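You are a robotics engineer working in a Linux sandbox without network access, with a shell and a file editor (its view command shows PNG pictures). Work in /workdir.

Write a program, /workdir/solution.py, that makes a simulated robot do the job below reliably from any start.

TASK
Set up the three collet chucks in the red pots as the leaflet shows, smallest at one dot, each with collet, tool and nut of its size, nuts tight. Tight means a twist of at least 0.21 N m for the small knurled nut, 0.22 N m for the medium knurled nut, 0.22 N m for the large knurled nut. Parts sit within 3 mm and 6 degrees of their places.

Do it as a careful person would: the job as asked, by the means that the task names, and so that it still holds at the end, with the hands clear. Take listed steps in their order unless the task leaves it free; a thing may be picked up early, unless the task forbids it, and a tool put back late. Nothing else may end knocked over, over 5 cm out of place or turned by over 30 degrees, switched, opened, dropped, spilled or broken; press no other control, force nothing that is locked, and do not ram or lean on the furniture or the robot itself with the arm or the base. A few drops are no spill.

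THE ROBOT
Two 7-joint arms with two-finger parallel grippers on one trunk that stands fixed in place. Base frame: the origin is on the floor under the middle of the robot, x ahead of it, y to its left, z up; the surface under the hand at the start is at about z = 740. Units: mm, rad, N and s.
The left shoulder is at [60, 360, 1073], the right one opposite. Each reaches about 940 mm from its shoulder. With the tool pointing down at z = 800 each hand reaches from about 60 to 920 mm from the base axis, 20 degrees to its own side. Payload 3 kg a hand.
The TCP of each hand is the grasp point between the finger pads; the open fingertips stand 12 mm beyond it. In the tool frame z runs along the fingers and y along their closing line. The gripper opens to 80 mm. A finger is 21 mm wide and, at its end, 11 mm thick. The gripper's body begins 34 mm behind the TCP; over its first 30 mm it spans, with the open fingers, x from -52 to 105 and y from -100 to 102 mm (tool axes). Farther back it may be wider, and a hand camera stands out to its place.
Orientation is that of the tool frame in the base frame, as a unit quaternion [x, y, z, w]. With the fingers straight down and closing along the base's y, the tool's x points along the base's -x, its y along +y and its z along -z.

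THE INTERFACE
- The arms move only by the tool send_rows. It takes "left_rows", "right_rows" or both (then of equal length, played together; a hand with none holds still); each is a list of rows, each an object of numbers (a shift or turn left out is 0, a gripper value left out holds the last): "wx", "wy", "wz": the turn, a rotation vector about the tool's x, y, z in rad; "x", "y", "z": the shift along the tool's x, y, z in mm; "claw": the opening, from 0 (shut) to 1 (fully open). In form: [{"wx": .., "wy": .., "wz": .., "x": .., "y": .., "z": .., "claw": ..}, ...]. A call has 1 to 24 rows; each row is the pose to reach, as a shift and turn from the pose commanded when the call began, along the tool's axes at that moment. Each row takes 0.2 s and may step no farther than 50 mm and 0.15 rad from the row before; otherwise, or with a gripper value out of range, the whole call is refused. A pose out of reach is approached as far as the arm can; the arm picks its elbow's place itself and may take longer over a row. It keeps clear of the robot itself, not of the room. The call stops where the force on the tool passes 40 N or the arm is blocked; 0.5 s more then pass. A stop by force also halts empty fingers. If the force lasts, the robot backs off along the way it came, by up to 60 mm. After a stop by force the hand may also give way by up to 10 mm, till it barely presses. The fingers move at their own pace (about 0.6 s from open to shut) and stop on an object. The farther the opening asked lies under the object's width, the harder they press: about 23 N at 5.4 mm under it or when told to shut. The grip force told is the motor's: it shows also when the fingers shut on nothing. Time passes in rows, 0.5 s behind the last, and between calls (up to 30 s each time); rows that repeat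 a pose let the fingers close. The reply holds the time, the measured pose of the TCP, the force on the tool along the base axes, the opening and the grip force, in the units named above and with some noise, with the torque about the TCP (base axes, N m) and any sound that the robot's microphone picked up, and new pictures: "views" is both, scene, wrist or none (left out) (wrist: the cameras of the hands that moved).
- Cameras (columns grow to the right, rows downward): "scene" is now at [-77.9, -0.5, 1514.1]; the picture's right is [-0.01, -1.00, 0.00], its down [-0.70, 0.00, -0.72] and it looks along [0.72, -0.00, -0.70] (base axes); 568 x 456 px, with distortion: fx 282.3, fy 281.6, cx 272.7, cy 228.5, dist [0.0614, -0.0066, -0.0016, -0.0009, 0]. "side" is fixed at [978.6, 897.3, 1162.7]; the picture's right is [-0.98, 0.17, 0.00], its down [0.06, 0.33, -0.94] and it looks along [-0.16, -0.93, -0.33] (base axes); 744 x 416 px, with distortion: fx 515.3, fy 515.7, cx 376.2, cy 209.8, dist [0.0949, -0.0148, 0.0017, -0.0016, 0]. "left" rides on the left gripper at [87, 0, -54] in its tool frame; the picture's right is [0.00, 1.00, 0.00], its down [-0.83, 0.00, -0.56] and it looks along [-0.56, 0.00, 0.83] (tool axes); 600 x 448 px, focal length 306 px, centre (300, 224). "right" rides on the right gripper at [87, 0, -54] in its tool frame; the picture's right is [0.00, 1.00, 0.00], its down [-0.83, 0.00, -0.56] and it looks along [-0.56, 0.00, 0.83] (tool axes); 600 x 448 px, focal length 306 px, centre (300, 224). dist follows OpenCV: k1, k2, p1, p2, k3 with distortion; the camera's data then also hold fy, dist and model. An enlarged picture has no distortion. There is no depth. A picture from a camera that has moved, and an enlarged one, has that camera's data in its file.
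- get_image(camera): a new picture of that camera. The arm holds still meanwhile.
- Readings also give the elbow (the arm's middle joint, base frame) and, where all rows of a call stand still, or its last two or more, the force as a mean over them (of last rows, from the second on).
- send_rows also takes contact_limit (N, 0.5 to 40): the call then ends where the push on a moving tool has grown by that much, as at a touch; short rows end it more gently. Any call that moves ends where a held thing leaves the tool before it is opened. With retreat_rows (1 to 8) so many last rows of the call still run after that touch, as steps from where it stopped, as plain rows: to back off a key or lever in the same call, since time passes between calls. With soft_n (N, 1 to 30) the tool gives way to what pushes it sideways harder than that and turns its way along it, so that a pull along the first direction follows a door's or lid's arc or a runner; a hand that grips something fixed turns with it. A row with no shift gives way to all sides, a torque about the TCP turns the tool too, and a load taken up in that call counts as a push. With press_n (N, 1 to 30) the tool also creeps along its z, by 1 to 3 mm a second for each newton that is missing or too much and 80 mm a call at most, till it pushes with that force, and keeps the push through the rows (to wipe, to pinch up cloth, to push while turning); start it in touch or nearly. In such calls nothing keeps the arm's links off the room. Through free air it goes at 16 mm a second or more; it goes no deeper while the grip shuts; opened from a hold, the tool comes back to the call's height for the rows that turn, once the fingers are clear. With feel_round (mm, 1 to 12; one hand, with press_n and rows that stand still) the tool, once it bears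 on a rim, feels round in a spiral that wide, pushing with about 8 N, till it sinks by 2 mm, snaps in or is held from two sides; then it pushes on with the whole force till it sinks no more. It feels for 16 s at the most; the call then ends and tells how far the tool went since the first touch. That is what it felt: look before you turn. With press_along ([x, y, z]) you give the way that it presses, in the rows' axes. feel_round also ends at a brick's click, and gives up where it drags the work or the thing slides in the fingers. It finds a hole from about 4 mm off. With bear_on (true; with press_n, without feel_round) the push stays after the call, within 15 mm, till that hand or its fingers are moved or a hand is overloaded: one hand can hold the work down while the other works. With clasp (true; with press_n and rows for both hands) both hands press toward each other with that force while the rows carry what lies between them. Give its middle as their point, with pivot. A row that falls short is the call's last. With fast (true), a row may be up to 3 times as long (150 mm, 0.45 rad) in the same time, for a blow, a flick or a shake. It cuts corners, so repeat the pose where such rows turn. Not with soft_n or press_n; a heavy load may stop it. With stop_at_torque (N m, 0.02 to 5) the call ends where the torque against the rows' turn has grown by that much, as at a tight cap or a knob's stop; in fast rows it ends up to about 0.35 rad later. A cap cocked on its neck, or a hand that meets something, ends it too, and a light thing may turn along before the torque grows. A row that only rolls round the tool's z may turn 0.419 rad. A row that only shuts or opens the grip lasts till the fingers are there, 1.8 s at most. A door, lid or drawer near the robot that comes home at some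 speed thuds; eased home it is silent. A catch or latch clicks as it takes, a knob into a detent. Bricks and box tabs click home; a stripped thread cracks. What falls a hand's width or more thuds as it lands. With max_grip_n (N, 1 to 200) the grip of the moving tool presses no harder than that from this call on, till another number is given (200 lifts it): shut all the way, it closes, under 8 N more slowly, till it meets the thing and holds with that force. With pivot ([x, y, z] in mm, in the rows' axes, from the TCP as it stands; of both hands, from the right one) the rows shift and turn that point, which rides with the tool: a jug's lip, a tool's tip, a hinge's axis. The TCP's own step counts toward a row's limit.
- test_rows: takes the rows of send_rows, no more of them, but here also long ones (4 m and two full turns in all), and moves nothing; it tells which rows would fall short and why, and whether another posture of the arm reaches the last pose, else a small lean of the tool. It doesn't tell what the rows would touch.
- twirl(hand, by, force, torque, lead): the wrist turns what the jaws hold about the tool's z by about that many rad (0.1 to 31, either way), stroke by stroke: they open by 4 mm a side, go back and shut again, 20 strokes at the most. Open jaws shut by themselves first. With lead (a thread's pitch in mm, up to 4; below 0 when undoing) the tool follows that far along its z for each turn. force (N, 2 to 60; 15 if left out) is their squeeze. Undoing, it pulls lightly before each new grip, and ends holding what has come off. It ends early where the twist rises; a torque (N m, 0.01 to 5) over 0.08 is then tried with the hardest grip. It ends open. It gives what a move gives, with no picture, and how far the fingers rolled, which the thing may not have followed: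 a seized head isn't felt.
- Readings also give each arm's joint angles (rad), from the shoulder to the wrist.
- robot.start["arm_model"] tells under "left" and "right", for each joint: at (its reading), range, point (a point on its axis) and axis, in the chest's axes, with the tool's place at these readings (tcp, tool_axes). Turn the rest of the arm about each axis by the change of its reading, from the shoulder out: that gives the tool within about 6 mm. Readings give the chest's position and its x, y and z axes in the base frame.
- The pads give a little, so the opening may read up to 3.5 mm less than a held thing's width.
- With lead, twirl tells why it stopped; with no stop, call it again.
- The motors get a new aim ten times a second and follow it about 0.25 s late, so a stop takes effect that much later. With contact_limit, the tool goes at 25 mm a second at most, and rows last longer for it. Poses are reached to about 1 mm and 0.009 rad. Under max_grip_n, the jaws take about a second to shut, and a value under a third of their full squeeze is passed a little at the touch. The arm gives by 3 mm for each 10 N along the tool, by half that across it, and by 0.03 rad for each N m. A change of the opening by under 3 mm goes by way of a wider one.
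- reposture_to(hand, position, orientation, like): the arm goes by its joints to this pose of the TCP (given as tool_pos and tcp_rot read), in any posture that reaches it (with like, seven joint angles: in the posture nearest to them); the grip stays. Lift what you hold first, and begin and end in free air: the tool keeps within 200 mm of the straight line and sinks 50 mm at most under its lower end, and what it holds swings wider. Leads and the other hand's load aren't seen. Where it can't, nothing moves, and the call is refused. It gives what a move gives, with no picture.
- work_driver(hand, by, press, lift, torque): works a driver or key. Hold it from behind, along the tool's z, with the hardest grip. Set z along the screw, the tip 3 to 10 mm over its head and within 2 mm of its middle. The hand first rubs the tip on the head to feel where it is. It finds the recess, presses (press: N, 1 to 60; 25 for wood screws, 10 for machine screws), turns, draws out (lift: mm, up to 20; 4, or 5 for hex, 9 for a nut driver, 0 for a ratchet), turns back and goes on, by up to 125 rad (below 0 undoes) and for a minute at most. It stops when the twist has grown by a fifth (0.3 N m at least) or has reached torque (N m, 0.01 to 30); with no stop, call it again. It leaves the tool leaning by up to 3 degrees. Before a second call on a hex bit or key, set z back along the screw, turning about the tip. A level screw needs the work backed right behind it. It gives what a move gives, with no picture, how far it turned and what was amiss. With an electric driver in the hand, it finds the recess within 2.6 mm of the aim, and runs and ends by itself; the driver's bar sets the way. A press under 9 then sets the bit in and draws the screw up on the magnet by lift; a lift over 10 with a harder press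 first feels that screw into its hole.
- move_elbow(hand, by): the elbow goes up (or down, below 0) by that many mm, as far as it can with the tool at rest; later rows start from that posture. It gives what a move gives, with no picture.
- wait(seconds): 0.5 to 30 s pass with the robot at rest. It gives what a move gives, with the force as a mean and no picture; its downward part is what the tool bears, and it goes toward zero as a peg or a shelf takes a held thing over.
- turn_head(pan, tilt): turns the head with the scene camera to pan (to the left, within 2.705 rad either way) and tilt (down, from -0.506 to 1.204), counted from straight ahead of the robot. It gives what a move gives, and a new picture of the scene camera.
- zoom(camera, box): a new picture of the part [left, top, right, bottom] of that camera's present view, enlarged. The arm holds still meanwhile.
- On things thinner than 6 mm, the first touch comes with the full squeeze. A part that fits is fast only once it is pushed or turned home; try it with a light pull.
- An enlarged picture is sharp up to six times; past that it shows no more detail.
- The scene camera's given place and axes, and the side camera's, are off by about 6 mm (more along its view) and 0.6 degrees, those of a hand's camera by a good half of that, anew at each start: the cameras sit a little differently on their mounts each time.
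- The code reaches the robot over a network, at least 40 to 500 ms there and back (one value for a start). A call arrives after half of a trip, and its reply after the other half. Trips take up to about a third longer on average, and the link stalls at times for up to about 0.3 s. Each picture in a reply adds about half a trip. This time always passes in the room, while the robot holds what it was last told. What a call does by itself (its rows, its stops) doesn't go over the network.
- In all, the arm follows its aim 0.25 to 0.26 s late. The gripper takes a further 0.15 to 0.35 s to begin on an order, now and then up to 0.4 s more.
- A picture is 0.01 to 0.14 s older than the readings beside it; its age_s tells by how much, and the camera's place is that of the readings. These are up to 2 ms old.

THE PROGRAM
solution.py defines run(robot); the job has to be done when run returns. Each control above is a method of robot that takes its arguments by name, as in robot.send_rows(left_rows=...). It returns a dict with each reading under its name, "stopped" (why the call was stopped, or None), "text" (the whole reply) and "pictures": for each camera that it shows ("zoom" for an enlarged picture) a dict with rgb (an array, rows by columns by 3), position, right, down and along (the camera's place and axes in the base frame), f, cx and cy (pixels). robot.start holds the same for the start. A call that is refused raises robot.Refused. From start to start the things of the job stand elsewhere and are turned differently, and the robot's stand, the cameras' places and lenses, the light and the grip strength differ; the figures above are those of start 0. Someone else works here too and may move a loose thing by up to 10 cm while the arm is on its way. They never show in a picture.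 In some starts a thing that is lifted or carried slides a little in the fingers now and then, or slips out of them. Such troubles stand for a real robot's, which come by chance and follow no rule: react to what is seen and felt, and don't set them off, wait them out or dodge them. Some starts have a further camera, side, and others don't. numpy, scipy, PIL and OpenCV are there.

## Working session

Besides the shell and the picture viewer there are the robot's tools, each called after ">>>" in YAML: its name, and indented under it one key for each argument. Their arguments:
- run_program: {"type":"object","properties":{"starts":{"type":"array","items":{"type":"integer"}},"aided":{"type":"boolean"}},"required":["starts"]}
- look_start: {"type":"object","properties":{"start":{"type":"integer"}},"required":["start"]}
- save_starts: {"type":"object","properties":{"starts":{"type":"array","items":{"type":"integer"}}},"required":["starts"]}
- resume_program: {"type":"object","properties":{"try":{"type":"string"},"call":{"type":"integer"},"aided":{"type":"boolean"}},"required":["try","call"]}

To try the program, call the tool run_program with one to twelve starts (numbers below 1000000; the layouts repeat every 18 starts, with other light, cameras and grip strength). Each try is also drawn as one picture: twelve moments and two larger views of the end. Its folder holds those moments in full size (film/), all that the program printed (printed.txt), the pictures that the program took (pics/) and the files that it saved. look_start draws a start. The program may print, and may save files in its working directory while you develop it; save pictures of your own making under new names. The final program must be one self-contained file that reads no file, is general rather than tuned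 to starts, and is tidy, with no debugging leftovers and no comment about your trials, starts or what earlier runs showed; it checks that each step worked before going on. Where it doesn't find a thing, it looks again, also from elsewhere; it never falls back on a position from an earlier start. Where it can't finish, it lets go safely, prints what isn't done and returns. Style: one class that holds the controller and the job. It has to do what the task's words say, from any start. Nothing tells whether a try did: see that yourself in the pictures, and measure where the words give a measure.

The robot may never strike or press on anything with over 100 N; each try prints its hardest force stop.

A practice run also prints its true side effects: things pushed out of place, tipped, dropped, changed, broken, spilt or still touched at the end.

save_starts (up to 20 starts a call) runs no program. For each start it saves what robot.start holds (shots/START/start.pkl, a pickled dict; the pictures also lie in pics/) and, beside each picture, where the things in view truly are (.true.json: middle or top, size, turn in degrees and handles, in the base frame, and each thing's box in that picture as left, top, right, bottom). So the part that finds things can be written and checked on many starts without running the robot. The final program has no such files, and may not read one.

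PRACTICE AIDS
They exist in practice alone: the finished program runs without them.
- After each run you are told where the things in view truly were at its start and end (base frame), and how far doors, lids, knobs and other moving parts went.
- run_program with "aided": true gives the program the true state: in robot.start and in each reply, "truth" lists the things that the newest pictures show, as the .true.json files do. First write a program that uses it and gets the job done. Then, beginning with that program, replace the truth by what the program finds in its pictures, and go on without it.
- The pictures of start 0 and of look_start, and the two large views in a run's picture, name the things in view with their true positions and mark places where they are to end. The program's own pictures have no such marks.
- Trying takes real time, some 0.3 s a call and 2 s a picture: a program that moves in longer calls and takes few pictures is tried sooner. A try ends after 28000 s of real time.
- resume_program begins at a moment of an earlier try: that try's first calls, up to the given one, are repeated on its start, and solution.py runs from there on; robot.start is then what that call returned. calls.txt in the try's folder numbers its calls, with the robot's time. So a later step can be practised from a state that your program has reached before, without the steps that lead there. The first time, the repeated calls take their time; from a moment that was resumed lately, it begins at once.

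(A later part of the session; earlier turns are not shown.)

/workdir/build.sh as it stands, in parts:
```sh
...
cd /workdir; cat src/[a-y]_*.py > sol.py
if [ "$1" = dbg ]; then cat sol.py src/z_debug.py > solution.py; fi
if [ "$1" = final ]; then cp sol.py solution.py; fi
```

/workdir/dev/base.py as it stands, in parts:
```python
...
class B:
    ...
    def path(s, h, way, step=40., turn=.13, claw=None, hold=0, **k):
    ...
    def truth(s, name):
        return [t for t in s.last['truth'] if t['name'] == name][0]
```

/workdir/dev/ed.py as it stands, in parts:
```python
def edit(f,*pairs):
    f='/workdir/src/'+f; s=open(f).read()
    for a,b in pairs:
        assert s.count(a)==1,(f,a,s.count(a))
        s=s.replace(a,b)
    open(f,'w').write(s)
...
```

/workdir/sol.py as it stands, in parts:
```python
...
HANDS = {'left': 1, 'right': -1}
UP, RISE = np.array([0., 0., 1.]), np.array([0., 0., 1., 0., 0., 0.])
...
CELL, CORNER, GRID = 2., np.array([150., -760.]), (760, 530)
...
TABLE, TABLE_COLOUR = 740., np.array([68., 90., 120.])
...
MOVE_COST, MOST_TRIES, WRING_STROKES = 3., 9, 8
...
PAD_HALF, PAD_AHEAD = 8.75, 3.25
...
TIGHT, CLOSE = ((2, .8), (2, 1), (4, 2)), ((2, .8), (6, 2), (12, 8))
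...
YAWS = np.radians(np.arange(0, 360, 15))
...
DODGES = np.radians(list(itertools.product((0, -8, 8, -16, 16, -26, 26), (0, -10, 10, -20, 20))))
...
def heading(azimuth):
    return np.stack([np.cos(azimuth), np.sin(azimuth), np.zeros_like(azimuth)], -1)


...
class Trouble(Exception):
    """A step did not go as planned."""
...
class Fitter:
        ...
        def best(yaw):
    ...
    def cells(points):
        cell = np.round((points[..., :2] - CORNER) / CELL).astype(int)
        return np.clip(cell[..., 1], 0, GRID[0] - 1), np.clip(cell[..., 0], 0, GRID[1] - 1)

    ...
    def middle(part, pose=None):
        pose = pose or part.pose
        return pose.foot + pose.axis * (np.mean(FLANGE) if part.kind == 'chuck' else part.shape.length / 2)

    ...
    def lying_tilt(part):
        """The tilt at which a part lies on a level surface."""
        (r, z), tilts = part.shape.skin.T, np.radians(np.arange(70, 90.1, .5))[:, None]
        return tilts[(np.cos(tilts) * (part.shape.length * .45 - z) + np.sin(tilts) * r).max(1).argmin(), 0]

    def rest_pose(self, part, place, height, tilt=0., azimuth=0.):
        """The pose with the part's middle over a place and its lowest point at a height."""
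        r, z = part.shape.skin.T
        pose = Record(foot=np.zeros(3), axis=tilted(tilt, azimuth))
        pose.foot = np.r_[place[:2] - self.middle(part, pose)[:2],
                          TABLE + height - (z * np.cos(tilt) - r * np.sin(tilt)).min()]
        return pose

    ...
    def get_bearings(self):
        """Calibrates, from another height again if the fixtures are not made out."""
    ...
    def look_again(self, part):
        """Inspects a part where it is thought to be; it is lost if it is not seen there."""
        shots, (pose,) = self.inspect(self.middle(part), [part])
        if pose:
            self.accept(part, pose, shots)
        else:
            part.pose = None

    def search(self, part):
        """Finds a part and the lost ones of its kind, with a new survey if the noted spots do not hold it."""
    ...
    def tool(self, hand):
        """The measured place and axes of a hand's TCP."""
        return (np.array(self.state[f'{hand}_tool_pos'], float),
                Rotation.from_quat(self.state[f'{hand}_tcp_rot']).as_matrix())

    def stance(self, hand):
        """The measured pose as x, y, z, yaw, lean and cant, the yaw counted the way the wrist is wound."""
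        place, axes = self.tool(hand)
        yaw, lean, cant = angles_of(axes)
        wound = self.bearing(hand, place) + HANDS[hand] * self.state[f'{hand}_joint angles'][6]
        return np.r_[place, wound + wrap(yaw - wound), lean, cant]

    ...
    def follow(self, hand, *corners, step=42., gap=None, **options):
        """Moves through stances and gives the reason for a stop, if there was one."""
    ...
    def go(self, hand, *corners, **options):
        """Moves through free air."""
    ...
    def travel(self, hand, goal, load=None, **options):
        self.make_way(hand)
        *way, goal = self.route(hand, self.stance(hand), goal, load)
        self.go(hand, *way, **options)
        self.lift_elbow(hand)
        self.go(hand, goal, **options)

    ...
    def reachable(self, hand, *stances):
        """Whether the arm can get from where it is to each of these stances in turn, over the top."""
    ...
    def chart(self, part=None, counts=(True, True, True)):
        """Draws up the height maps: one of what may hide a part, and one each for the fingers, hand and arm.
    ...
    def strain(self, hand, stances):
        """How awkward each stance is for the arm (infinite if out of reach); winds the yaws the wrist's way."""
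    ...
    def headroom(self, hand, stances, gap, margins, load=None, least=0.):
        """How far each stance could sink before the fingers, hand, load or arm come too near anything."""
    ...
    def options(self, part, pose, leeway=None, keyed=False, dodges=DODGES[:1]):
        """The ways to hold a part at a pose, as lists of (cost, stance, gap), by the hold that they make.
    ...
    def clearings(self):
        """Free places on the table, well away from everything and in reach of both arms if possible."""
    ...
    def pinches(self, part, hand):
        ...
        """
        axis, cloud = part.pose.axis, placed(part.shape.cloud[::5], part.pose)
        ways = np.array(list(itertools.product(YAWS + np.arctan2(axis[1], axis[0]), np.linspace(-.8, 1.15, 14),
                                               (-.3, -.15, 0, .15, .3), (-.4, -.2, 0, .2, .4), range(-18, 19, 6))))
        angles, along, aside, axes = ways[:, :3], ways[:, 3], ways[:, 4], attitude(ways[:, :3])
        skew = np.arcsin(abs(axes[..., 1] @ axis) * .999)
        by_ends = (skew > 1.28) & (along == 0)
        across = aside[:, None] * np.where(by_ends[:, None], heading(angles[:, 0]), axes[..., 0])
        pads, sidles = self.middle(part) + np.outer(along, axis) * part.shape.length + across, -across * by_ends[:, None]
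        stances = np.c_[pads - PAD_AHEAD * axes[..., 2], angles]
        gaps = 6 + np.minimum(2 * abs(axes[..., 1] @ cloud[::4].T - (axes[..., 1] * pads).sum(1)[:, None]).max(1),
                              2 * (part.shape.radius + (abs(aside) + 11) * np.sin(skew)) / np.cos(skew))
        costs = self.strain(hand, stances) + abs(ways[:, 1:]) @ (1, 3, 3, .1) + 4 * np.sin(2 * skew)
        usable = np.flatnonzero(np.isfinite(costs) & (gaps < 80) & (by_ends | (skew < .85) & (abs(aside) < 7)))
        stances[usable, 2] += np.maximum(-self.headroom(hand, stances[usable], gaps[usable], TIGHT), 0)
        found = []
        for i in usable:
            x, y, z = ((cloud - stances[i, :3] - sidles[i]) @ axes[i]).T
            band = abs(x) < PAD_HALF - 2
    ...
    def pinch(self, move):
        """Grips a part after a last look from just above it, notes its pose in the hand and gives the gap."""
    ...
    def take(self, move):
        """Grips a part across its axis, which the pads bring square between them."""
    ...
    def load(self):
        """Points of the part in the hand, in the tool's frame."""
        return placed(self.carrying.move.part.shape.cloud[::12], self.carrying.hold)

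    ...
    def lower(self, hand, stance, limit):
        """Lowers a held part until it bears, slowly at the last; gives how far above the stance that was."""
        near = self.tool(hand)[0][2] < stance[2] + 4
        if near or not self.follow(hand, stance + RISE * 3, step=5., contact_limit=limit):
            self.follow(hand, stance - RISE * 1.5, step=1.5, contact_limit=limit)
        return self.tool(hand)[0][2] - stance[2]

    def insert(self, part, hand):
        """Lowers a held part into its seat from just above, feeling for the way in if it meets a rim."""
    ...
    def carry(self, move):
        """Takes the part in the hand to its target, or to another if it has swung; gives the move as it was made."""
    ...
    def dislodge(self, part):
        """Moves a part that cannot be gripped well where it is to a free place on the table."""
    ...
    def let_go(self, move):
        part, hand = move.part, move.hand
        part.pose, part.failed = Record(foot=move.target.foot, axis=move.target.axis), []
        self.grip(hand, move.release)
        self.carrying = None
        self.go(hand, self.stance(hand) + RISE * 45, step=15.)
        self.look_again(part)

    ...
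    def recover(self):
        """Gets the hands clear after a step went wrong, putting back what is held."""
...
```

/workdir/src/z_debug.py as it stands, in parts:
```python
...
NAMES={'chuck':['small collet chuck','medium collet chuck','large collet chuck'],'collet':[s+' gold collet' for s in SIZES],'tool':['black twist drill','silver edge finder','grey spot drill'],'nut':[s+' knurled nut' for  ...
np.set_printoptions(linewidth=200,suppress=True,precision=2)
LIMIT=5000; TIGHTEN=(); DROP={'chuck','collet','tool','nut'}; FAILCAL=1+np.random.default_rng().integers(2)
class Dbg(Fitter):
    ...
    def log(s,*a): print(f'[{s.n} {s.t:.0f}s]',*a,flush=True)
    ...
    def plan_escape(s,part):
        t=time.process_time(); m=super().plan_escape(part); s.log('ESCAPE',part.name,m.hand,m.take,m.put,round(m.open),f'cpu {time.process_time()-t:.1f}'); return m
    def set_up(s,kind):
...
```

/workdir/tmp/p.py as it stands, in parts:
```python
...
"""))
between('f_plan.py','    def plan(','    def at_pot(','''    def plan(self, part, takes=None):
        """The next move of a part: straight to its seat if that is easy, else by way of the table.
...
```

```bash
cd /workdir && python3 - <<'EOF'
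import sys; sys.path.insert(0,'dev')
from ed import edit
edit('f_plan.py',("""        pads, sidles = self.middle(part) + np.outer(along, axis) * part.shape.length + across, -across * by_ends[:, None]
        stances = np.c_[pads - PAD_AHEAD * axes[..., 2], angles]
""","""        pads = self.middle(part) + np.outer(along, axis) * part.shape.length + across
        stances, sidles = np.c_[pads - PAD_AHEAD * axes[..., 2], angles], -across * by_ends[:, None]
"""))
edit('z_debug.py',("; FAILCAL=1+np.random.default_rng().integers(2)","; FAILCAL=0"),("m.take,m.put,round(m.open),f'cpu","m.take,m.sidle,m.put,round(m.open),f'cpu"))
EOF
./build.sh; cat > dev/e22.py <<'EOF'

def lay(F,part,used):
    pts=lambda m:CORNER+CELL*np.argwhere(m)[:,::-1]
    foot=pts(F.leaflet&(F.ground<13)); c=foot.mean(0); u=np.linalg.eigh(np.cov(foot.T))[1][:,1]; n=np.array([-u[1],u[0]]); n*=np.sign(n@(pts(F.leaflet).mean(0)-c))
    F.chart(part,(False,True,True)); takes=F.options(part,part.pose,dodges=DODGES); F.chart(part,(False,False,False)); best=[]
    for t in np.arange(-165,166,15.):
        w=c+u*t
        for back in (70,90):
          for skew in [np.random.uniform(-.15,.15)]:
            for sg in (0,np.pi):
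                pose=F.rest_pose(part,w-n*back,0,F.lying_tilt(part),np.arctan2(u[1],u[0])+sg+skew)
                lane=np.array([w-n*d+u*e for d in range(12,back+50,6) for e in range(-45,46,6)])
                if F.layers[0][F.cells(lane)].max()>0: continue
                puts=F.options(part,pose,8.,dodges=DODGES[::5])
                for hold in puts.keys()&takes.keys():
                    (a,take,op),(b,put,rel)=min(takes[hold],key=lambda x:x[0]),min(puts[hold],key=lambda x:x[0])
                    best.append(Record(part=part,hand=hold[0],key=hold,grip=part.grips[hold[1]],target=pose,take=take,sidle=np.zeros(3),put=put,open=op,release=rel,cost=a+b+np.random.rand()*3,w=w))
    for m in sorted(best,key=lambda m:m.cost)[:10]:
        if F.reachable(m.hand,m.take,m.put): break
    else: raise Trouble('no lay')
    F.take(m); F.let_go(F.carry(m))
    if not part.pose: raise Trouble('lost when laid')
    mid=F.middle(part)[:2]; F.chart(part,(False,False,False)); d=(c-mid)@n
    ch=[]
    for h in HANDS:
        for yaw,lean in ((np.arctan2(n[1],n[0]),-.35),(np.arctan2(n[1],n[0])+np.pi,.35)):
            S=np.array([np.r_[mid-n*30,TABLE+16.5,yaw,lean,0],np.r_[mid+n*(d-2*part.shape.radius-13),TABLE+16.5,yaw,lean,0]])
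            ch.append((F.strain(h,S).max()+(lean>0)-min(F.headroom(h,S[:1],30.,CLOSE)[0],0),h,S))
    _,h,S=min(ch,key=lambda x:x[0]); F.travel(h,S[0]+RISE*40,gap=24); F.follow(h,S[0],step=5.,contact_limit=5); F.follow(h,S[1],step=2.,contact_limit=3)
    F.follow(h,F.stance(h)-np.r_[n*10,-10,0,0,0],F.stance(h)-np.r_[n*20,-70,0,0,0])
    part.pose=F.rest_pose(part,mid+n*(d-8),0,F.lying_tilt(part),np.arctan2(u[1],u[0]))
    F.look_again(part); F.log('LAID',part.name,part.pose and (c-F.middle(part)[:2])@n)
def run(robot):
    F=Dbg(robot); DROP.clear()
    try:
        F.get_bearings()
        for p in F.parts.values():
            if p.kind in ('chuck','collet'): p.tries=MOST_TRIES
        F.search(F.parts['tool',0])
        for size in range(3):
            part=F.parts['tool',size]
            try: lay(F,part,[])
            except Trouble as e: F.log('LAYFAIL',e); F.recover(); part.pose=None; continue
            for k in range(4):
                try:
                    if not part.pose: F.search(part)
                    if not part.pose: break
                    F.dislodge(part); F.log('OUT',part.name,part.pose and F.middle(part),F.truth[NAMES['tool'][size]]['centre'])
                    if part.pose: break
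                except Trouble as e:
                    F.log('ESCFAIL',e); F.recover(); F.look_again(part)
    except Exception: print(traceback.format_exc())
    print(' '*2100); print('END')
EOF
cat sol.py src/z_debug.py dev/e22.py > solution.py
```

```text
(no output)
```

>>> run_program:
  starts: [38,41,43,50]
  aided: true

```text
start 38: the program ran to its end; ended at 215 s after 145 calls; force stops 0; side effects: none; picture: runs/032_start38/film.png
truly, at the start (base frame, mm): small collet chuck middle [678.0, 59.0, 791.0], turned -129.0 degrees; small gold collet middle [680.0, -213.0, 754.0], turned -170.0 degrees; black twist drill middle [710.0, -386.0, 778.0], turned -90.0 degrees; medium collet chuck middle [797.0, -6.0, 791.0], turned 160.0 degrees; medium gold collet middle [559.0, -421.0, 756.0], turned -137.0 degrees; silver edge finder middle [710.0, -274.0, 780.0], turned -50.0 degrees; large collet chuck middle [480.0, 98.0, 791.0], turned -58.0 degrees; large gold collet middle [503.0, -123.0, 757.0], turned 98.0 degrees; grey spot drill middle [710.0, -330.0, 781.0], turned -10.0 degrees; small knurled nut middle [444.0, -410.0, 751.0], turned 75.0 degrees; medium knurled nut middle [508.0, -192.0, 751.0], turned -56.0 degrees; large knurled nut middle [467.0, -327.0, 751.0], turned -162.0 degrees
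truly, at the end (base frame, mm): small collet chuck middle [678.0, 59.0, 791.0], turned -129.0 degrees; small gold collet middle [680.0, -213.0, 754.0], turned -170.0 degrees; black twist drill middle [710.0, -386.0, 778.0], turned -90.0 degrees; medium collet chuck middle [797.0, -6.0, 791.0], turned 160.0 degrees; medium gold collet middle [559.0, -421.0, 756.0], turned -137.0 degrees; silver edge finder middle [710.0, -274.0, 780.0], turned -50.0 degrees; large collet chuck middle [480.0, 98.0, 791.0], turned -58.0 degrees; large gold collet middle [503.0, -123.0, 757.0], turned 98.0 degrees; grey spot drill middle [710.0, -330.0, 781.0], turned -10.0 degrees; small knurled nut middle [444.0, -410.0, 751.0], turned 75.0 degrees; medium knurled nut middle [508.0, -192.0, 751.0], turned -56.0 degrees; large knurled nut middle [467.0, -327.0, 751.0], turned -162.0 degrees; leaflet middle [947.0, -163.0, 873.0], turned -88.0 degrees

[138 198s] insp tool [ 710. -275.  778.] 1:0.49/29 cpu 0.6
[138 198s]  = small tool [ 710. -386.  778.] t0 m0.52 E[-0.1 -0.2  0. ] tt0
[138 198s]  = large tool [ 710. -330.  781.] t0 m0.56 E[-0.2 -0.2  0. ] tt0
[138 198s]  = medium tool [ 710. -274.  780.] t0 m0.49 E[-0.4 -0.2  0. ] tt0
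[138 198s] LAYFAIL no lay
[139 202s] LAYFAIL no lay
[144 213s] LAYFAIL the large tool may have been moved
                                                                                                                                                                                                                                                                                                                                                                                                                                                                                                                                                                                                                                                                                                                                                                                                                                                                                                                                                                                                                                                                                                                                                                                                                                                                                                                                                                                                                                                                                                                                                                                                                                                                                                                                                                                                                                                                                                                                                                                                                                                                                                                                                                                    
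END

start 41: the program ran to its end; ended at 198 s after 139 calls; force stops 0; side effects: none; picture: runs/032_start41/film.png
truly, at the start (base frame, mm): small collet chuck middle [644.0, 408.0, 762.0], turned -60.0 degrees; small gold collet middle [654.0, -144.0, 754.0], turned -162.0 degrees; black twist drill middle [710.0, -286.0, 778.0], turned -90.0 degrees; medium collet chuck middle [767.0, 297.0, 791.0], turned -70.0 degrees; medium gold collet middle [638.0, -275.0, 756.0], turned -34.0 degrees; silver edge finder middle [710.0, -174.0, 780.0], turned -50.0 degrees; large collet chuck middle [525.0, 300.0, 800.0], turned -50.0 degrees; large gold collet middle [484.0, -133.0, 757.0], turned 73.0 degrees; grey spot drill middle [710.0, -230.0, 781.0], turned -10.0 degrees; small knurled nut middle [508.0, -353.0, 751.0], turned -6.0 degrees; medium knurled nut middle [450.0, -47.0, 751.0], turned 28.0 degrees; large knurled nut middle [511.0, -270.0, 751.0], turned -101.0 degrees; leaflet middle [895.0, -2.0, 873.0], turned -91.0 degrees
truly, at the end (base frame, mm): small collet chuck middle [644.0, 408.0, 762.0], turned -60.0 degrees; small gold collet middle [654.0, -144.0, 754.0], turned -162.0 degrees; black twist drill middle [710.0, -286.0, 778.0], turned -90.0 degrees; medium collet chuck middle [767.0, 297.0, 791.0], turned -70.0 degrees; medium gold collet middle [638.0, -275.0, 756.0], turned -34.0 degrees; silver edge finder middle [710.0, -174.0, 780.0], turned -50.0 degrees; large collet chuck middle [525.0, 300.0, 800.0], turned -50.0 degrees; large gold collet middle [484.0, -133.0, 757.0], turned 73.0 degrees; grey spot drill middle [710.0, -230.0, 781.0], turned -10.0 degrees; small knurled nut middle [508.0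, -353.0, 751.0], turned -6.0 degrees; medium knurled nut middle [450.0, -47.0, 751.0], turned 28.0 degrees; large knurled nut middle [511.0, -270.0, 751.0], turned -101.0 degrees; leaflet middle [895.0, -2.0, 873.0], turned -91.0 degrees
86.  778.] 0:0.48/12 cpu 0.7
[138 194s] insp tool [ 710. -174.  778.] 1:0.43/23 cpu 0.6
[138 194s]  = large tool [ 710. -230.  781.] t0 m0.46 E[-0.3 -0.1  0. ] tt0
[138 194s]  = small tool [ 710. -286.  778.] t0 m0.48 E[-0.3 -0.4  0. ] tt0
[138 194s]  = medium tool [ 709. -174.  780.] t0 m0.43 E[-0.6 -0.3  0. ] tt0
[138 194s] LAYFAIL no lay
[139 198s] LAYFAIL no lay
[139 198s] LAYFAIL no lay
                                                                                                                                                                                                                                                                                                                                                                                                                                                                                                                                                                                                                                                                                                                                                                                                                                                                                                                                                                                                                                                                                                                                                                                                                                                                                                                                                                                                                                                                                                                                                                                                                                                                                                                                                                                                                                      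                                                                                                                                                                                                                                                                                                                                              
END

start 43: the program ran to its end; ended at 201 s after 138 calls; force stops 0; side effects: none; picture: runs/032_start43/film.png
truly, at the start (base frame, mm): small collet chuck middle [727.0, 75.0, 791.0], turned 81.0 degrees; small gold collet middle [660.0, -206.0, 754.0], turned 129.0 degrees; black twist drill middle [710.0, -336.0, 778.0], turned -90.0 degrees; medium collet chuck middle [748.0, 148.0, 791.0], turned -158.0 degrees; medium gold collet middle [678.0, -427.0, 756.0], turned -88.0 degrees; silver edge finder middle [710.0, -224.0, 780.0], turned -50.0 degrees; large collet chuck middle [488.0, 109.0, 762.0], turned -108.0 degrees; large gold collet middle [600.0, -224.0, 762.0], turned -90.0 degrees; grey spot drill middle [710.0, -280.0, 781.0], turned -10.0 degrees; small knurled nut middle [525.0, -235.0, 751.0], turned 174.0 degrees; medium knurled nut middle [498.0, -152.0, 751.0], turned 123.0 degrees; large knurled nut middle [519.0, -325.0, 751.0], turned 87.0 degrees
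truly, at the end (base frame, mm): small collet chuck middle [727.0, 75.0, 791.0], turned 81.0 degrees; small gold collet middle [660.0, -206.0, 754.0], turned 129.0 degrees; black twist drill middle [710.0, -336.0, 778.0], turned -90.0 degrees; medium collet chuck middle [748.0, 148.0, 791.0], turned -158.0 degrees; medium gold collet middle [678.0, -427.0, 756.0], turned -88.0 degrees; silver edge finder middle [710.0, -224.0, 780.0], turned -50.0 degrees; large collet chuck middle [488.0, 109.0, 762.0], turned -108.0 degrees; large gold collet middle [600.0, -224.0, 762.0], turned -90.0 degrees; grey spot drill middle [710.0, -280.0, 781.0], turned -10.0 degrees; small knurled nut middle [525.0, -235.0, 751.0], turned 174.0 degrees; medium knurled nut middle [498.0, -152.0, 751.0], turned 123.0 degrees; large knurled nut middle [519.0, -325.0, 751.0], turned 87.0 degrees
81.  778.] 2:0.54/18 cpu 0.6
[137 197s] insp tool [ 710. -337.  778.] 0:0.54/15 cpu 0.5
[137 197s]  = medium tool [ 710. -224.  780.] t0 m0.42 E[ 0.1 -0.2  0. ] tt0
[137 197s]  = large tool [ 710. -280.  781.] t0 m0.54 E[-0.  -0.1  0. ] tt0
[137 197s]  = small tool [ 710. -336.  778.] t0 m0.54 E[-0.  -0.2  0. ] tt0
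[137 197s] LAYFAIL no lay
[138 200s] LAYFAIL no lay
[138 200s] LAYFAIL no lay
                                                                                                                                                                                                                                                                                                                                                                                                                                                                                                                                                                                                                                                                                                                                                                                                                                                                                                                                                                                                                                                                                                                                                                                                                                                                                                                                                                                                                                                                                                                                                                                                                                                                                                                                                                                                                                                                                                                                                                                                                                                                                                                                                                                    
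END

start 50: the program ran to its end; ended at 197 s after 139 calls; force stops 0; side effects: none; picture: runs/032_start50/film.png
truly, at the start (base frame, mm): small collet chuck middle [627.0, 83.0, 791.0], turned -65.0 degrees; small gold collet middle [581.0, -311.0, 754.0], turned 78.0 degrees; black twist drill middle [660.0, -386.0, 778.0], turned -90.0 degrees; medium collet chuck middle [691.0, 9.0, 791.0], turned 16.0 degrees; medium gold collet middle [484.0, -373.0, 756.0], turned -67.0 degrees; silver edge finder middle [660.0, -274.0, 780.0], turned -50.0 degrees; large collet chuck middle [450.0, 20.0, 791.0], turned -91.0 degrees; large gold collet middle [678.0, -175.0, 757.0], turned 91.0 degrees; grey spot drill middle [660.0, -330.0, 781.0], turned -10.0 degrees; small knurled nut middle [395.0, -473.0, 751.0], turned -17.0 degrees; medium knurled nut middle [391.0, -104.0, 751.0], turned -153.0 degrees; large knurled nut middle [391.0, -317.0, 751.0], turned 49.0 degrees; leaflet middle [883.0, 37.0, 873.0], turned -94.0 degrees
truly, at the end (base frame, mm): small collet chuck middle [627.0, 83.0, 791.0], turned -65.0 degrees; small gold collet middle [581.0, -311.0, 754.0], turned 78.0 degrees; black twist drill middle [660.0, -386.0, 778.0], turned -90.0 degrees; medium collet chuck middle [691.0, 9.0, 791.0], turned 16.0 degrees; medium gold collet middle [484.0, -373.0, 756.0], turned -67.0 degrees; silver edge finder middle [660.0, -274.0, 780.0], turned -50.0 degrees; large collet chuck middle [450.0, 20.0, 791.0], turned -91.0 degrees; large gold collet middle [678.0, -175.0, 757.0], turned 91.0 degrees; grey spot drill middle [660.0, -330.0, 781.0], turned -10.0 degrees; small knurled nut middle [395.0, -473.0, 751.0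], turned -17.0 degrees; medium knurled nut middle [391.0, -104.0, 751.0], turned -153.0 degrees; large knurled nut middle [391.0, -317.0, 751.0], turned 49.0 degrees
60. -274.  778.] 1:0.46/26 cpu 0.7
[138 194s] insp tool [ 660. -386.  778.] 0:0.52/14 cpu 0.5
[138 194s]  = large tool [ 660. -330.  781.] t0 m0.47 E[0.2 0.2 0. ] tt0
[138 194s]  = medium tool [ 660. -274.  780.] t0 m0.46 E[0.3 0.  0. ] tt0
[138 194s]  = small tool [ 660. -386.  778.] t0 m0.52 E[-0.2 -0.1  0. ] tt0
[138 194s] LAYFAIL no lay
[139 197s] LAYFAIL no lay
[139 197s] LAYFAIL no lay
                                                                                                                                                                                                                                                                                                                                                                                                                                                                                                                                                                                                                                                                                                                                                                                                                                                                                                                                                                                                                                                                                                                                                                                                                                                                                                                                                                                                                                                                                                                                                                                                                                                                                                                                                                                                                                                                                                              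                                                                                                                                                                                                                                                                      
END
```

```bash
cd /workdir && python3 - <<'EOF'
s=open('dev/e22.py').read()
new='''

def lay(F,part,used):
    pts=lambda m:CORNER+CELL*np.argwhere(m)[:,::-1]
    foot=pts(F.leaflet&(F.ground<13)); c=foot.mean(0); u=np.linalg.eigh(np.cov(foot.T))[1][:,1]; n=np.array([-u[1],u[0]]); n*=np.sign(n@(pts(F.leaflet).mean(0)-c))
    F.chart(part,(False,True,True)); takes=F.options(part,part.pose,dodges=DODGES); F.chart(part,(False,False,False)); best=[]
    for w in F.clearings():
        for az in YAWS[::2]:
            pose=F.rest_pose(part,w,0,F.lying_tilt(part),az); puts=F.options(part,pose,8.)
            for hold in puts.keys()&takes.keys():
                (a,take,op),(b,put,rel)=min(takes[hold],key=lambda x:x[0]),min(puts[hold],key=lambda x:x[0])
                best.append(Record(part=part,hand=hold[0],key=hold,grip=part.grips[hold[1]],target=pose,take=take,sidle=np.zeros(3),put=put,open=op,release=rel,cost=a+b))
    for m in sorted(best,key=lambda m:m.cost)[:10]:
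        if F.reachable(m.hand,m.take,m.put): break
    else: raise Trouble('no lay')
    try: F.take(m)
    except Trouble: F.take(m)
    F.let_go(F.carry(m))
    if not part.pose: raise Trouble('lost when laid')
    F.chart(part,(False,False,False)); ch=[]; mid=F.middle(part); az=np.arctan2(*part.pose.axis[1::-1]); yaw=np.arctan2(n[1],n[0])+np.random.uniform(-.08,.08)
    for h in HANDS:
        for t in np.arange(-165,166,15.):
            for y0 in (az+np.pi/2,az-np.pi/2):
                S=np.array([np.r_[mid[:2]-heading(y0)[:2]*4,TABLE+15.2,y0,-.3,0],np.r_[c+u*t-n*30,TABLE+15.2,yaw,-.3,0]])
                ch.append((F.strain(h,S).max()+np.random.rand()-min(F.headroom(h,S,80.,((4,0),(6,2),(12,8))).min()+1,0),h,S))
    cost,h,S=min(ch,key=lambda x:x[0]); F.log('carry',cost,h,S.ravel())
    m=Record(part=part,hand=h,take=S[0],sidle=np.zeros(3),open=80.); part.failed=[m]
    if F.pinch(m)<40: raise Trouble('missed ends')
    F.go(h,F.stance(h)+RISE*30,step=6.); F.travel(h,S[1]+RISE*40,F.load()); F.lower(h,S[1]+RISE*3,4); F.follow(h,F.stance(h)+np.r_[n*35,0,0,0,0],step=1.,contact_limit=3)
    pl,ax=F.tool(h); hold=F.carrying.hold; m.target=Record(foot=pl+ax@hold.foot,axis=ax@hold.axis); m.release=80.; F.let_go(m)
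    F.log('LAID',part.name,part.pose and (c-F.middle(part)[:2])@n)
'''
open('dev/e22.py','w').write(new+s[s.index('def run('):])
EOF
cat sol.py src/z_debug.py dev/e22.py > solution.py
```

```text
(no output)
```

>>> run_program:
  starts: [38,41,43]
  aided: true

```text
start 38: the program ran to its end; ended at 230 s after 153 calls; force stops 0; side effects: none; picture: runs/033_start38/film.png
truly, at the start (base frame, mm): small collet chuck middle [678.0, 59.0, 791.0], turned -129.0 degrees; small gold collet middle [680.0, -213.0, 754.0], turned -170.0 degrees; black twist drill middle [710.0, -386.0, 778.0], turned -90.0 degrees; medium collet chuck middle [797.0, -6.0, 791.0], turned 160.0 degrees; medium gold collet middle [559.0, -421.0, 756.0], turned -137.0 degrees; silver edge finder middle [710.0, -274.0, 780.0], turned -50.0 degrees; large collet chuck middle [480.0, 98.0, 791.0], turned -58.0 degrees; large gold collet middle [503.0, -123.0, 757.0], turned 98.0 degrees; grey spot drill middle [710.0, -330.0, 781.0], turned -10.0 degrees; small knurled nut middle [444.0, -410.0, 751.0], turned 75.0 degrees; medium knurled nut middle [508.0, -192.0, 751.0], turned -56.0 degrees; large knurled nut middle [467.0, -327.0, 751.0], turned -162.0 degrees
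truly, at the end (base frame, mm): small collet chuck middle [678.0, 59.0, 791.0], turned -129.0 degrees; small gold collet middle [680.0, -213.0, 754.0], turned -170.0 degrees; black twist drill middle [710.0, -386.0, 778.0], turned -90.0 degrees; medium collet chuck middle [797.0, -6.0, 791.0], turned 160.0 degrees; medium gold collet middle [559.0, -421.0, 756.0], turned -137.0 degrees; silver edge finder middle [710.0, -274.0, 780.0], turned -50.0 degrees; large collet chuck middle [480.0, 98.0, 791.0], turned -58.0 degrees; large gold collet middle [503.0, -123.0, 757.0], turned 98.0 degrees; grey spot drill middle [710.0, -330.0, 781.0], turned -10.0 degrees; small knurled nut middle [444.0, -410.0, 751.0], turned 75.0 degrees; medium knurled nut middle [508.0, -192.0, 751.0], turned -56.0 degrees; large knurled nut middle [467.0, -327.0, 751.0], turned -162.0 degrees; leaflet middle [947.0, -163.0, 873.0], turned -88.0 degrees
] insp tool [ 710. -275.  778.] 1:0.48/28 cpu 0.6
[138 204s]  = large tool [ 710. -330.  781.] t0 m0.48 E[-0.1 -0.2  0. ] tt0
[138 204s]  = small tool [ 710. -386.  778.] t0 m0.50 E[-0.2 -0.2  0. ] tt0
[138 204s]  = medium tool [ 710. -274.  780.] t0 m0.48 E[-0.2 -0.1  0. ] tt0
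[138 204s] LAYFAIL no lay
[139 207s] LAYFAIL no lay
[152 228s] LAYFAIL the hand met something beside the large tool
                                                                                                                                                                                                                                                                                                                                                                                                                                                                                                                                                                                                                                                                                                                                                                                                                                                                                                                                                                                                                                                                                                                                                                                                                                                                                                                                                                                                                                                                                                                                                                                                                                                                                                                                                                                                                                                                                                                                                                                                                                                                                                                                                                                    
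END

start 41: the program ran to its end; ended at 473 s after 302 calls; force stops 1, the hardest at 40 N; side effects: none; picture: runs/033_start41/film.png
truly, at the start (base frame, mm): small collet chuck middle [644.0, 408.0, 762.0], turned -60.0 degrees; small gold collet middle [654.0, -144.0, 754.0], turned -162.0 degrees; black twist drill middle [710.0, -286.0, 778.0], turned -90.0 degrees; medium collet chuck middle [767.0, 297.0, 791.0], turned -70.0 degrees; medium gold collet middle [638.0, -275.0, 756.0], turned -34.0 degrees; silver edge finder middle [710.0, -174.0, 780.0], turned -50.0 degrees; large collet chuck middle [525.0, 300.0, 800.0], turned -50.0 degrees; large gold collet middle [484.0, -133.0, 757.0], turned 73.0 degrees; grey spot drill middle [710.0, -230.0, 781.0], turned -10.0 degrees; small knurled nut middle [508.0, -353.0, 751.0], turned -6.0 degrees; medium knurled nut middle [450.0, -47.0, 751.0], turned 28.0 degrees; large knurled nut middle [511.0, -270.0, 751.0], turned -101.0 degrees; leaflet middle [895.0, -2.0, 873.0], turned -91.0 degrees
truly, at the end (base frame, mm): small collet chuck middle [644.0, 408.0, 762.0], turned -60.0 degrees; small gold collet middle [654.0, -144.0, 754.0], turned -162.0 degrees; black twist drill middle [710.0, -286.0, 778.0], turned -90.0 degrees; medium collet chuck middle [767.0, 297.0, 791.0], turned -70.0 degrees; medium gold collet middle [638.0, -275.0, 756.0], turned -34.0 degrees; silver edge finder middle [487.0, 52.0, 745.0], turned 26.0 degrees; large collet chuck middle [525.0, 300.0, 800.0], turned -50.0 degrees; large gold collet middle [484.0, -133.0, 757.0], turned 73.0 degrees; grey spot drill middle [485.0, 173.0, 746.0], turned 91.0 degrees; small knurled nut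 middle [508.0, -353.0, 751.0], turned -6.0 degrees; medium knurled nut middle [450.0, -47.0, 751.0], turned 28.0 degrees; large knurled nut middle [511.0, -270.0, 751.0], turned -101.0 degrees; leaflet middle [901.0, -1.0, 873.0], turned -90.0 degrees
he readings are from [463.2, 165.6, 755.9] [-0.7, 0.3, 1.7] 10.7 
[277 433s]  let go [463.2  165.6  755.9    3.15   0.79  -0.  ]
[291 451s]  = large tool [485. 174. 747.] t88 m0.61 E[-0.3  0.5  0.6] tt90
[291 451s] carry 29.940852991113854 left [484.62 177.52 755.2   -1.55  -0.3    0.   770.17  74.82 755.2   -0.07  -0.3    0.  ]
[301 471s] LAYFAIL the hand met something beside the large tool
                                                                                                                                                                                                                                                                                                                                                                                                                                                                                                                                                                                                                                                                                                                                                                                                                                                                                                                                                                                                                                                                                                                                                                                                                                                                                                                                                                                                                                                                                                                                                                                                                                                                                                                                                                                                                        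                                                                                                                                                                                                                                                                                                                                                            
END

start 43: the program ran to its end; ended at 358 s after 238 calls; force stops 1, the hardest at 40 N; side effects: none; picture: runs/033_start43/film.png
truly, at the start (base frame, mm): small collet chuck middle [727.0, 75.0, 791.0], turned 81.0 degrees; small gold collet middle [660.0, -206.0, 754.0], turned 129.0 degrees; black twist drill middle [710.0, -336.0, 778.0], turned -90.0 degrees; medium collet chuck middle [748.0, 148.0, 791.0], turned -158.0 degrees; medium gold collet middle [678.0, -427.0, 756.0], turned -88.0 degrees; silver edge finder middle [710.0, -224.0, 780.0], turned -50.0 degrees; large collet chuck middle [488.0, 109.0, 762.0], turned -108.0 degrees; large gold collet middle [600.0, -224.0, 762.0], turned -90.0 degrees; grey spot drill middle [710.0, -280.0, 781.0], turned -10.0 degrees; small knurled nut middle [525.0, -235.0, 751.0], turned 174.0 degrees; medium knurled nut middle [498.0, -152.0, 751.0], turned 123.0 degrees; large knurled nut middle [519.0, -325.0, 751.0], turned 87.0 degrees
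truly, at the end (base frame, mm): small collet chuck middle [727.0, 75.0, 791.0], turned 81.0 degrees; small gold collet middle [660.0, -206.0, 754.0], turned 129.0 degrees; black twist drill middle [710.0, -336.0, 778.0], turned -90.0 degrees; medium collet chuck middle [748.0, 148.0, 791.0], turned -158.0 degrees; medium gold collet middle [678.0, -427.0, 756.0], turned -88.0 degrees; silver edge finder middle [710.0, -224.0, 780.0], turned -50.0 degrees; large collet chuck middle [488.0, 109.0, 762.0], turned -108.0 degrees; large gold collet middle [600.0, -224.0, 762.0], turned -90.0 degrees; grey spot drill middle [488.0, -49.0, 746.0], turned 116.0 degrees; small knurled nut middle [525.0, -235.0, 751.0], turned 174.0 degrees; medium knurled nut middle [498.0, -152.0, 751.0], turned 123.0 degrees; large knurled nut middle [519.0, -325.0, 751.0], turned 87.0 degrees; leaflet middle [946.0, 88.0, 873.0], turned -92.0 degrees
  send_rows stopped in row 6 (right hand): the force on the tool passed its limit at 40 N (the readings are from [824.1, -73.6, 755.6] [0.7, 0.0, 1.1] 80.1 
[221 334s]  took 70.7 38.8 N
[226 344s]  let go [487.3  -46.3  756.     2.01   0.55   0.  ]
[238 358s]  = large tool [488. -49. 746.] t90 m0.45 E[ 0.4  0.2 -0.1] tt90
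[238 358s] OUT large tool [488.36 -48.81 745.9 ] [488.0, -49.0, 746.0]
                                                                                                                                                                                                                                                                                                                                                                                                                                                                                                                                                                                                                                                                                                                                                                                                                                                                                                                                                                                                                                                                                                                                                                                                                                                                                                                                                                                                                                                                                                                                                                                                                                                                                                                                                                                                                                                                                                                                                                                                                                                                                                                                                                                    
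END
```

```bash
cd /workdir && for s in 41 43; do sed -n '/LAYFAIL\|carry/,$p' runs/033_start$s/printed.txt | grep -v "^ *$" | sed 's/  */ /g' | cut -c1-220; done; awk '$1>=212 && $1<=223' runs/033_start43/log.txt | sed 's/  */ /g' | cut -c1-130;  awk '$1>=146' runs/033_start38/log.txt | sed 's/  */ /g' | cut -c1-130
```

```text
[139 196s] LAYFAIL no lay
[141 199s] TEST right hand would fall short: row 8, 9, 10, 11 (row 8: joint 7 at its end (1 is at the shoulder); sho
[157 226s] took 8.4 45.1 N
[164 238s] hold [489. 52. 784.] t90 m0.00 E[0. 0.2 0.2] tt90 | seen [489. 52. 785.] t90 m0.38 E[0.1 0.3 0.7] tt90
[165 241s] let go [478.7 66.3 755.8 -1.05 -0.53 -0. ]
[178 256s] = medium tool [485. 50. 745.] t90 m0.56 E[ 0.2 0.6 -0.1] tt90
[178 256s] carry 9.381634627399592 right [488.83 51.25 755.2 3.57 -0.3 0. 765.86 -90.13 755.2 -0.08 -0.3 0. ]
[189 283s] took 68.1 45.0 N
[197 303s] let go [785.1 -90.8 757.1 -0.08 -0.3 -0. ]
[211 320s] = medium tool [790. -91. 750.] t87 m0.54 E[1.4 0.3 5.2] tt90
[211 320s] LAID medium tool 5.482730820720782
[212 320s] ESCAPE medium tool right [777.75 -89.88 757.52 -0.06 -0.2 0. ] [11.98 -0.76 0. ] [488.58 52.29 754.35 3.6 -0.2 0. ] 76 cpu 1.6
[217 332s] ESCFAIL the medium tool may have been moved
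[229 347s] = medium tool [789. -92. 747.] t92 m0.59 E[ 0.3 -0.7 1.6] tt90
[230 347s] ESCAPE medium tool right [776.72 -90.6 754.35 -0.08 -0.2 0. ] [11.96 -1.02 0. ] [488.58 52.27 754.35 3.58 -0.2 0. ] 76 cpu 1.3
[240 369s] took 68.1 45.1 N
[247 385s] let go [487.9 52.1 755.2 3.59 -0.2 -0. ]
[259 401s] = medium tool [488. 52. 745.] t90 m0.58 E[ 0.5 -0.4 -0.1] tt90
[259 401s] OUT medium tool [487.52 51.56 744.9 ] [487.0, 52.0, 745.0]
[270 420s] took 10.7 45.1 N
[276 431s] hold [485. 167. 788.] t90 m0.00 E[-0.4 0.1 -0.4] tt90 | seen [484. 167. 786.] t90 m0.72 E[-0.6 0. -1.9] tt90
[277 433s] send_rows stopped in row 8 (right hand): the force on the tool passed its limit at 40 N (the readings are from [463.2, 165.6, 755.9] [-0.7, 0.3, 1.7] 10.7 
[277 433s] let go [463.2 165.6 755.9 3.15 0.79 -0. ]
[291 451s] = large tool [485. 174. 747.] t88 m0.61 E[-0.3 0.5 0.6] tt90
[291 451s] carry 29.940852991113854 left [484.62 177.52 755.2 -1.55 -0.3 0. 770.17 74.82 755.2 -0.07 -0.3 0. ]
[301 471s] LAYFAIL the hand met something beside the large tool
END
[138 200s] LAYFAIL no lay
[139 203s] LAYFAIL no lay
[148 217s] took 10.6 39.1 N
[153 225s] hold [488. -50. 786.] t90 m0.00 E[-0. 0.3 -0.1] tt90 | seen [488. -50. 785.] t90 m0.85 E[-0.2 0.5 -1. ] tt90
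[154 228s] let go [469.5 -37.6 755.8 2.62 0.87 0. ]
[166 243s] = large tool [487. -50. 746.] t90 m0.50 E[ 0.3 -0.2 -0.1] tt90
[166 243s] carry 2.894979133428226 right [489.27 -46.72 755.2 4.19 -0.3 0. 812.52 -72.74 755.2 -0.07 -0.3 0. ]
[176 264s] took 70.8 39.4 N
[184 283s] let go [821.9 -73.9 756.1 -0.07 -0.3 0. ]
[197 299s] = large tool [827. -74. 745.] t86 m0.54 E[-0. 0.1 -1.3] tt90
[197 299s] LAID large tool 15.51317873930732
[198 299s] ESCAPE large tool right [825.41 -73.82 755.65 -0.05 -0.5 0. ] [-0. 0. -0.] [488.71 -49.39 760.3 2.04 -0.5 0. ] 78 cpu 1.0
[199 304s] ESCFAIL the right hand did not get through: it fell behind
[200 306s] SHORT right [811.1 -74. 997.3 1.98 0.01 0. ] [ -0.4 -0.3 -45.4 0. -0. -0. ] [0.33, 1.23, 0.148, 0.408, -0.147, 1.501, -1.593]
[211 320s] = large tool [828. -75. 748.] t92 m0.53 E[ 0.7 -0.5 1.5] tt90
[212 320s] ESCAPE large tool right [819.98 -73.91 755.73 3.06 0.55 0. ] [ 5.98 -0.47 -0. ] [487.27 -46.47 755.73 2.02 0.55 0. ] 78 cpu 1.0
[220 332s] send_rows stopped in row 6 (right hand): the force on the tool passed its limit at 40 N (the readings are from [824.1, -73.6, 755.6] [0.7, 0.0, 1.1] 80.1 
[221 334s] took 70.7 38.8 N
[226 344s] let go [487.3 -46.3 756. 2.01 0.55 0. ]
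[238 358s] = large tool [488. -49. 746.] t90 m0.45 E[ 0.4 0.2 -0.1] tt90
[238 358s] OUT large tool [488.36 -48.81 745.9 ] [488.0, -49.0, 746.0]
END
213 324 send_rows right 4 [820.2 -74. 872.9 3.06 0.55 0. ] [0.1, -0.3, 1.1] 80.1 0.1 [0.387, 0.89, -0.031, 1.386, -0.527, 0.421, -
214 325 send_rows right 2 [820. -74.3 794.8 3.06 0.55 0. ] [0.1, 1.0, -0.4] 80.1 0.1 [0.41, 1.051, -0.075, 1.309, -0.562, 0.335, -
217 328 send_rows right 1 [820.2 -74.8 796.5 3.06 0.55 -0. ] [0.3, -0.8, 0.4] 80.1 0.1 [0.405, 1.045, -0.07, 1.314, -0.56, 0.328, 
218 330 send_rows right 8 6 [820. -73.5 760. 3.07 0.55 0. ] [0.8, -0.2, -0.7] 80.1 0.1 [0.41, 1.134, -0.084, 1.248, -0.571, 0.311,
219 331 send_rows right 1 4 [820. -73.8 756.4 3.06 0.55 -0. ] [0.9, 0.1, -0.7] 80.1 0.0 [0.41, 1.143, -0.086, 1.244, -0.567, 0.302
220 332 send_rows right 6 3 [824.1 -73.6 755.6 3.06 0.55 -0. ] [0.7, 0.0, 1.1] 80.1 0.0 [0.405, 1.157, -0.077, 1.218, -0.564, 0.31
221 334 send_rows right 1 [824.1 -73.8 755.6 3.06 0.55 -0. ] [-0.3, -0.4, 1.1] 70.7 38.8 [0.405, 1.157, -0.077, 1.218, -0.564, 0.3
222 336 send_rows right 6 [819.8 -73.7 785.7 3.06 0.55 -0. ] [0.0, 0.5, -0.6] 70.7 38.8 [0.403, 1.072, -0.07, 1.297, -0.572, 0.326
223 340 send_rows right 15 [487. -47.6 882.7 2.02 0.55 -0. ] [0.6, -0.3, 0.1] 70.7 38.8 [0.983, 0.342, -0.22, 2.154, -0.578, 0.927
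146 220 send_rows right 8 6 [ 708.4 -332.4 811.3 1.04 -0.86 -0. ] [0.0, 0.4, 2.4] 28.3 0.2 [-0.45, 0.712, 0.422, 1.92, 1.241, 0.55
147 222 send_rows right 4 [ 709.1 -334.6 908.2 1.05 -0.88 0. ] [-0.7, -0.4, 1.1] 80.0 0.0 [-0.468, 0.496, 0.419, 1.99, 1.162, 0.66
148 223 send_rows right 2 [ 708.3 -331.1 841.1 1.05 -0.87 0.01] [-0.4, 0.4, 0.3] 80.0 0.1 [-0.457, 0.646, 0.424, 1.946, 1.211, 0.5
151 226 send_rows right 1 [ 708.7 -331.8 842.1 1.05 -0.87 0. ] [0.5, -0.1, -0.2] 27.8 0.0 [-0.459, 0.644, 0.428, 1.948, 1.22, 0.59
152 228 send_rows right 8 6 [ 709.1 -332.7 811.6 1.05 -0.87 -0. ] [-0.3, -0.2, -0.4] 27.8 0.0 [-0.457, 0.716, 0.428, 1.918, 1.237,
153 230 send_rows right 4 [ 708.8 -331.6 871.4 1.05 -0.87 -0. ] [-0.1, 0.5, -0.6] 27.8 0.0 [-0.463, 0.576, 0.429, 1.972, 1.197, 0.
```

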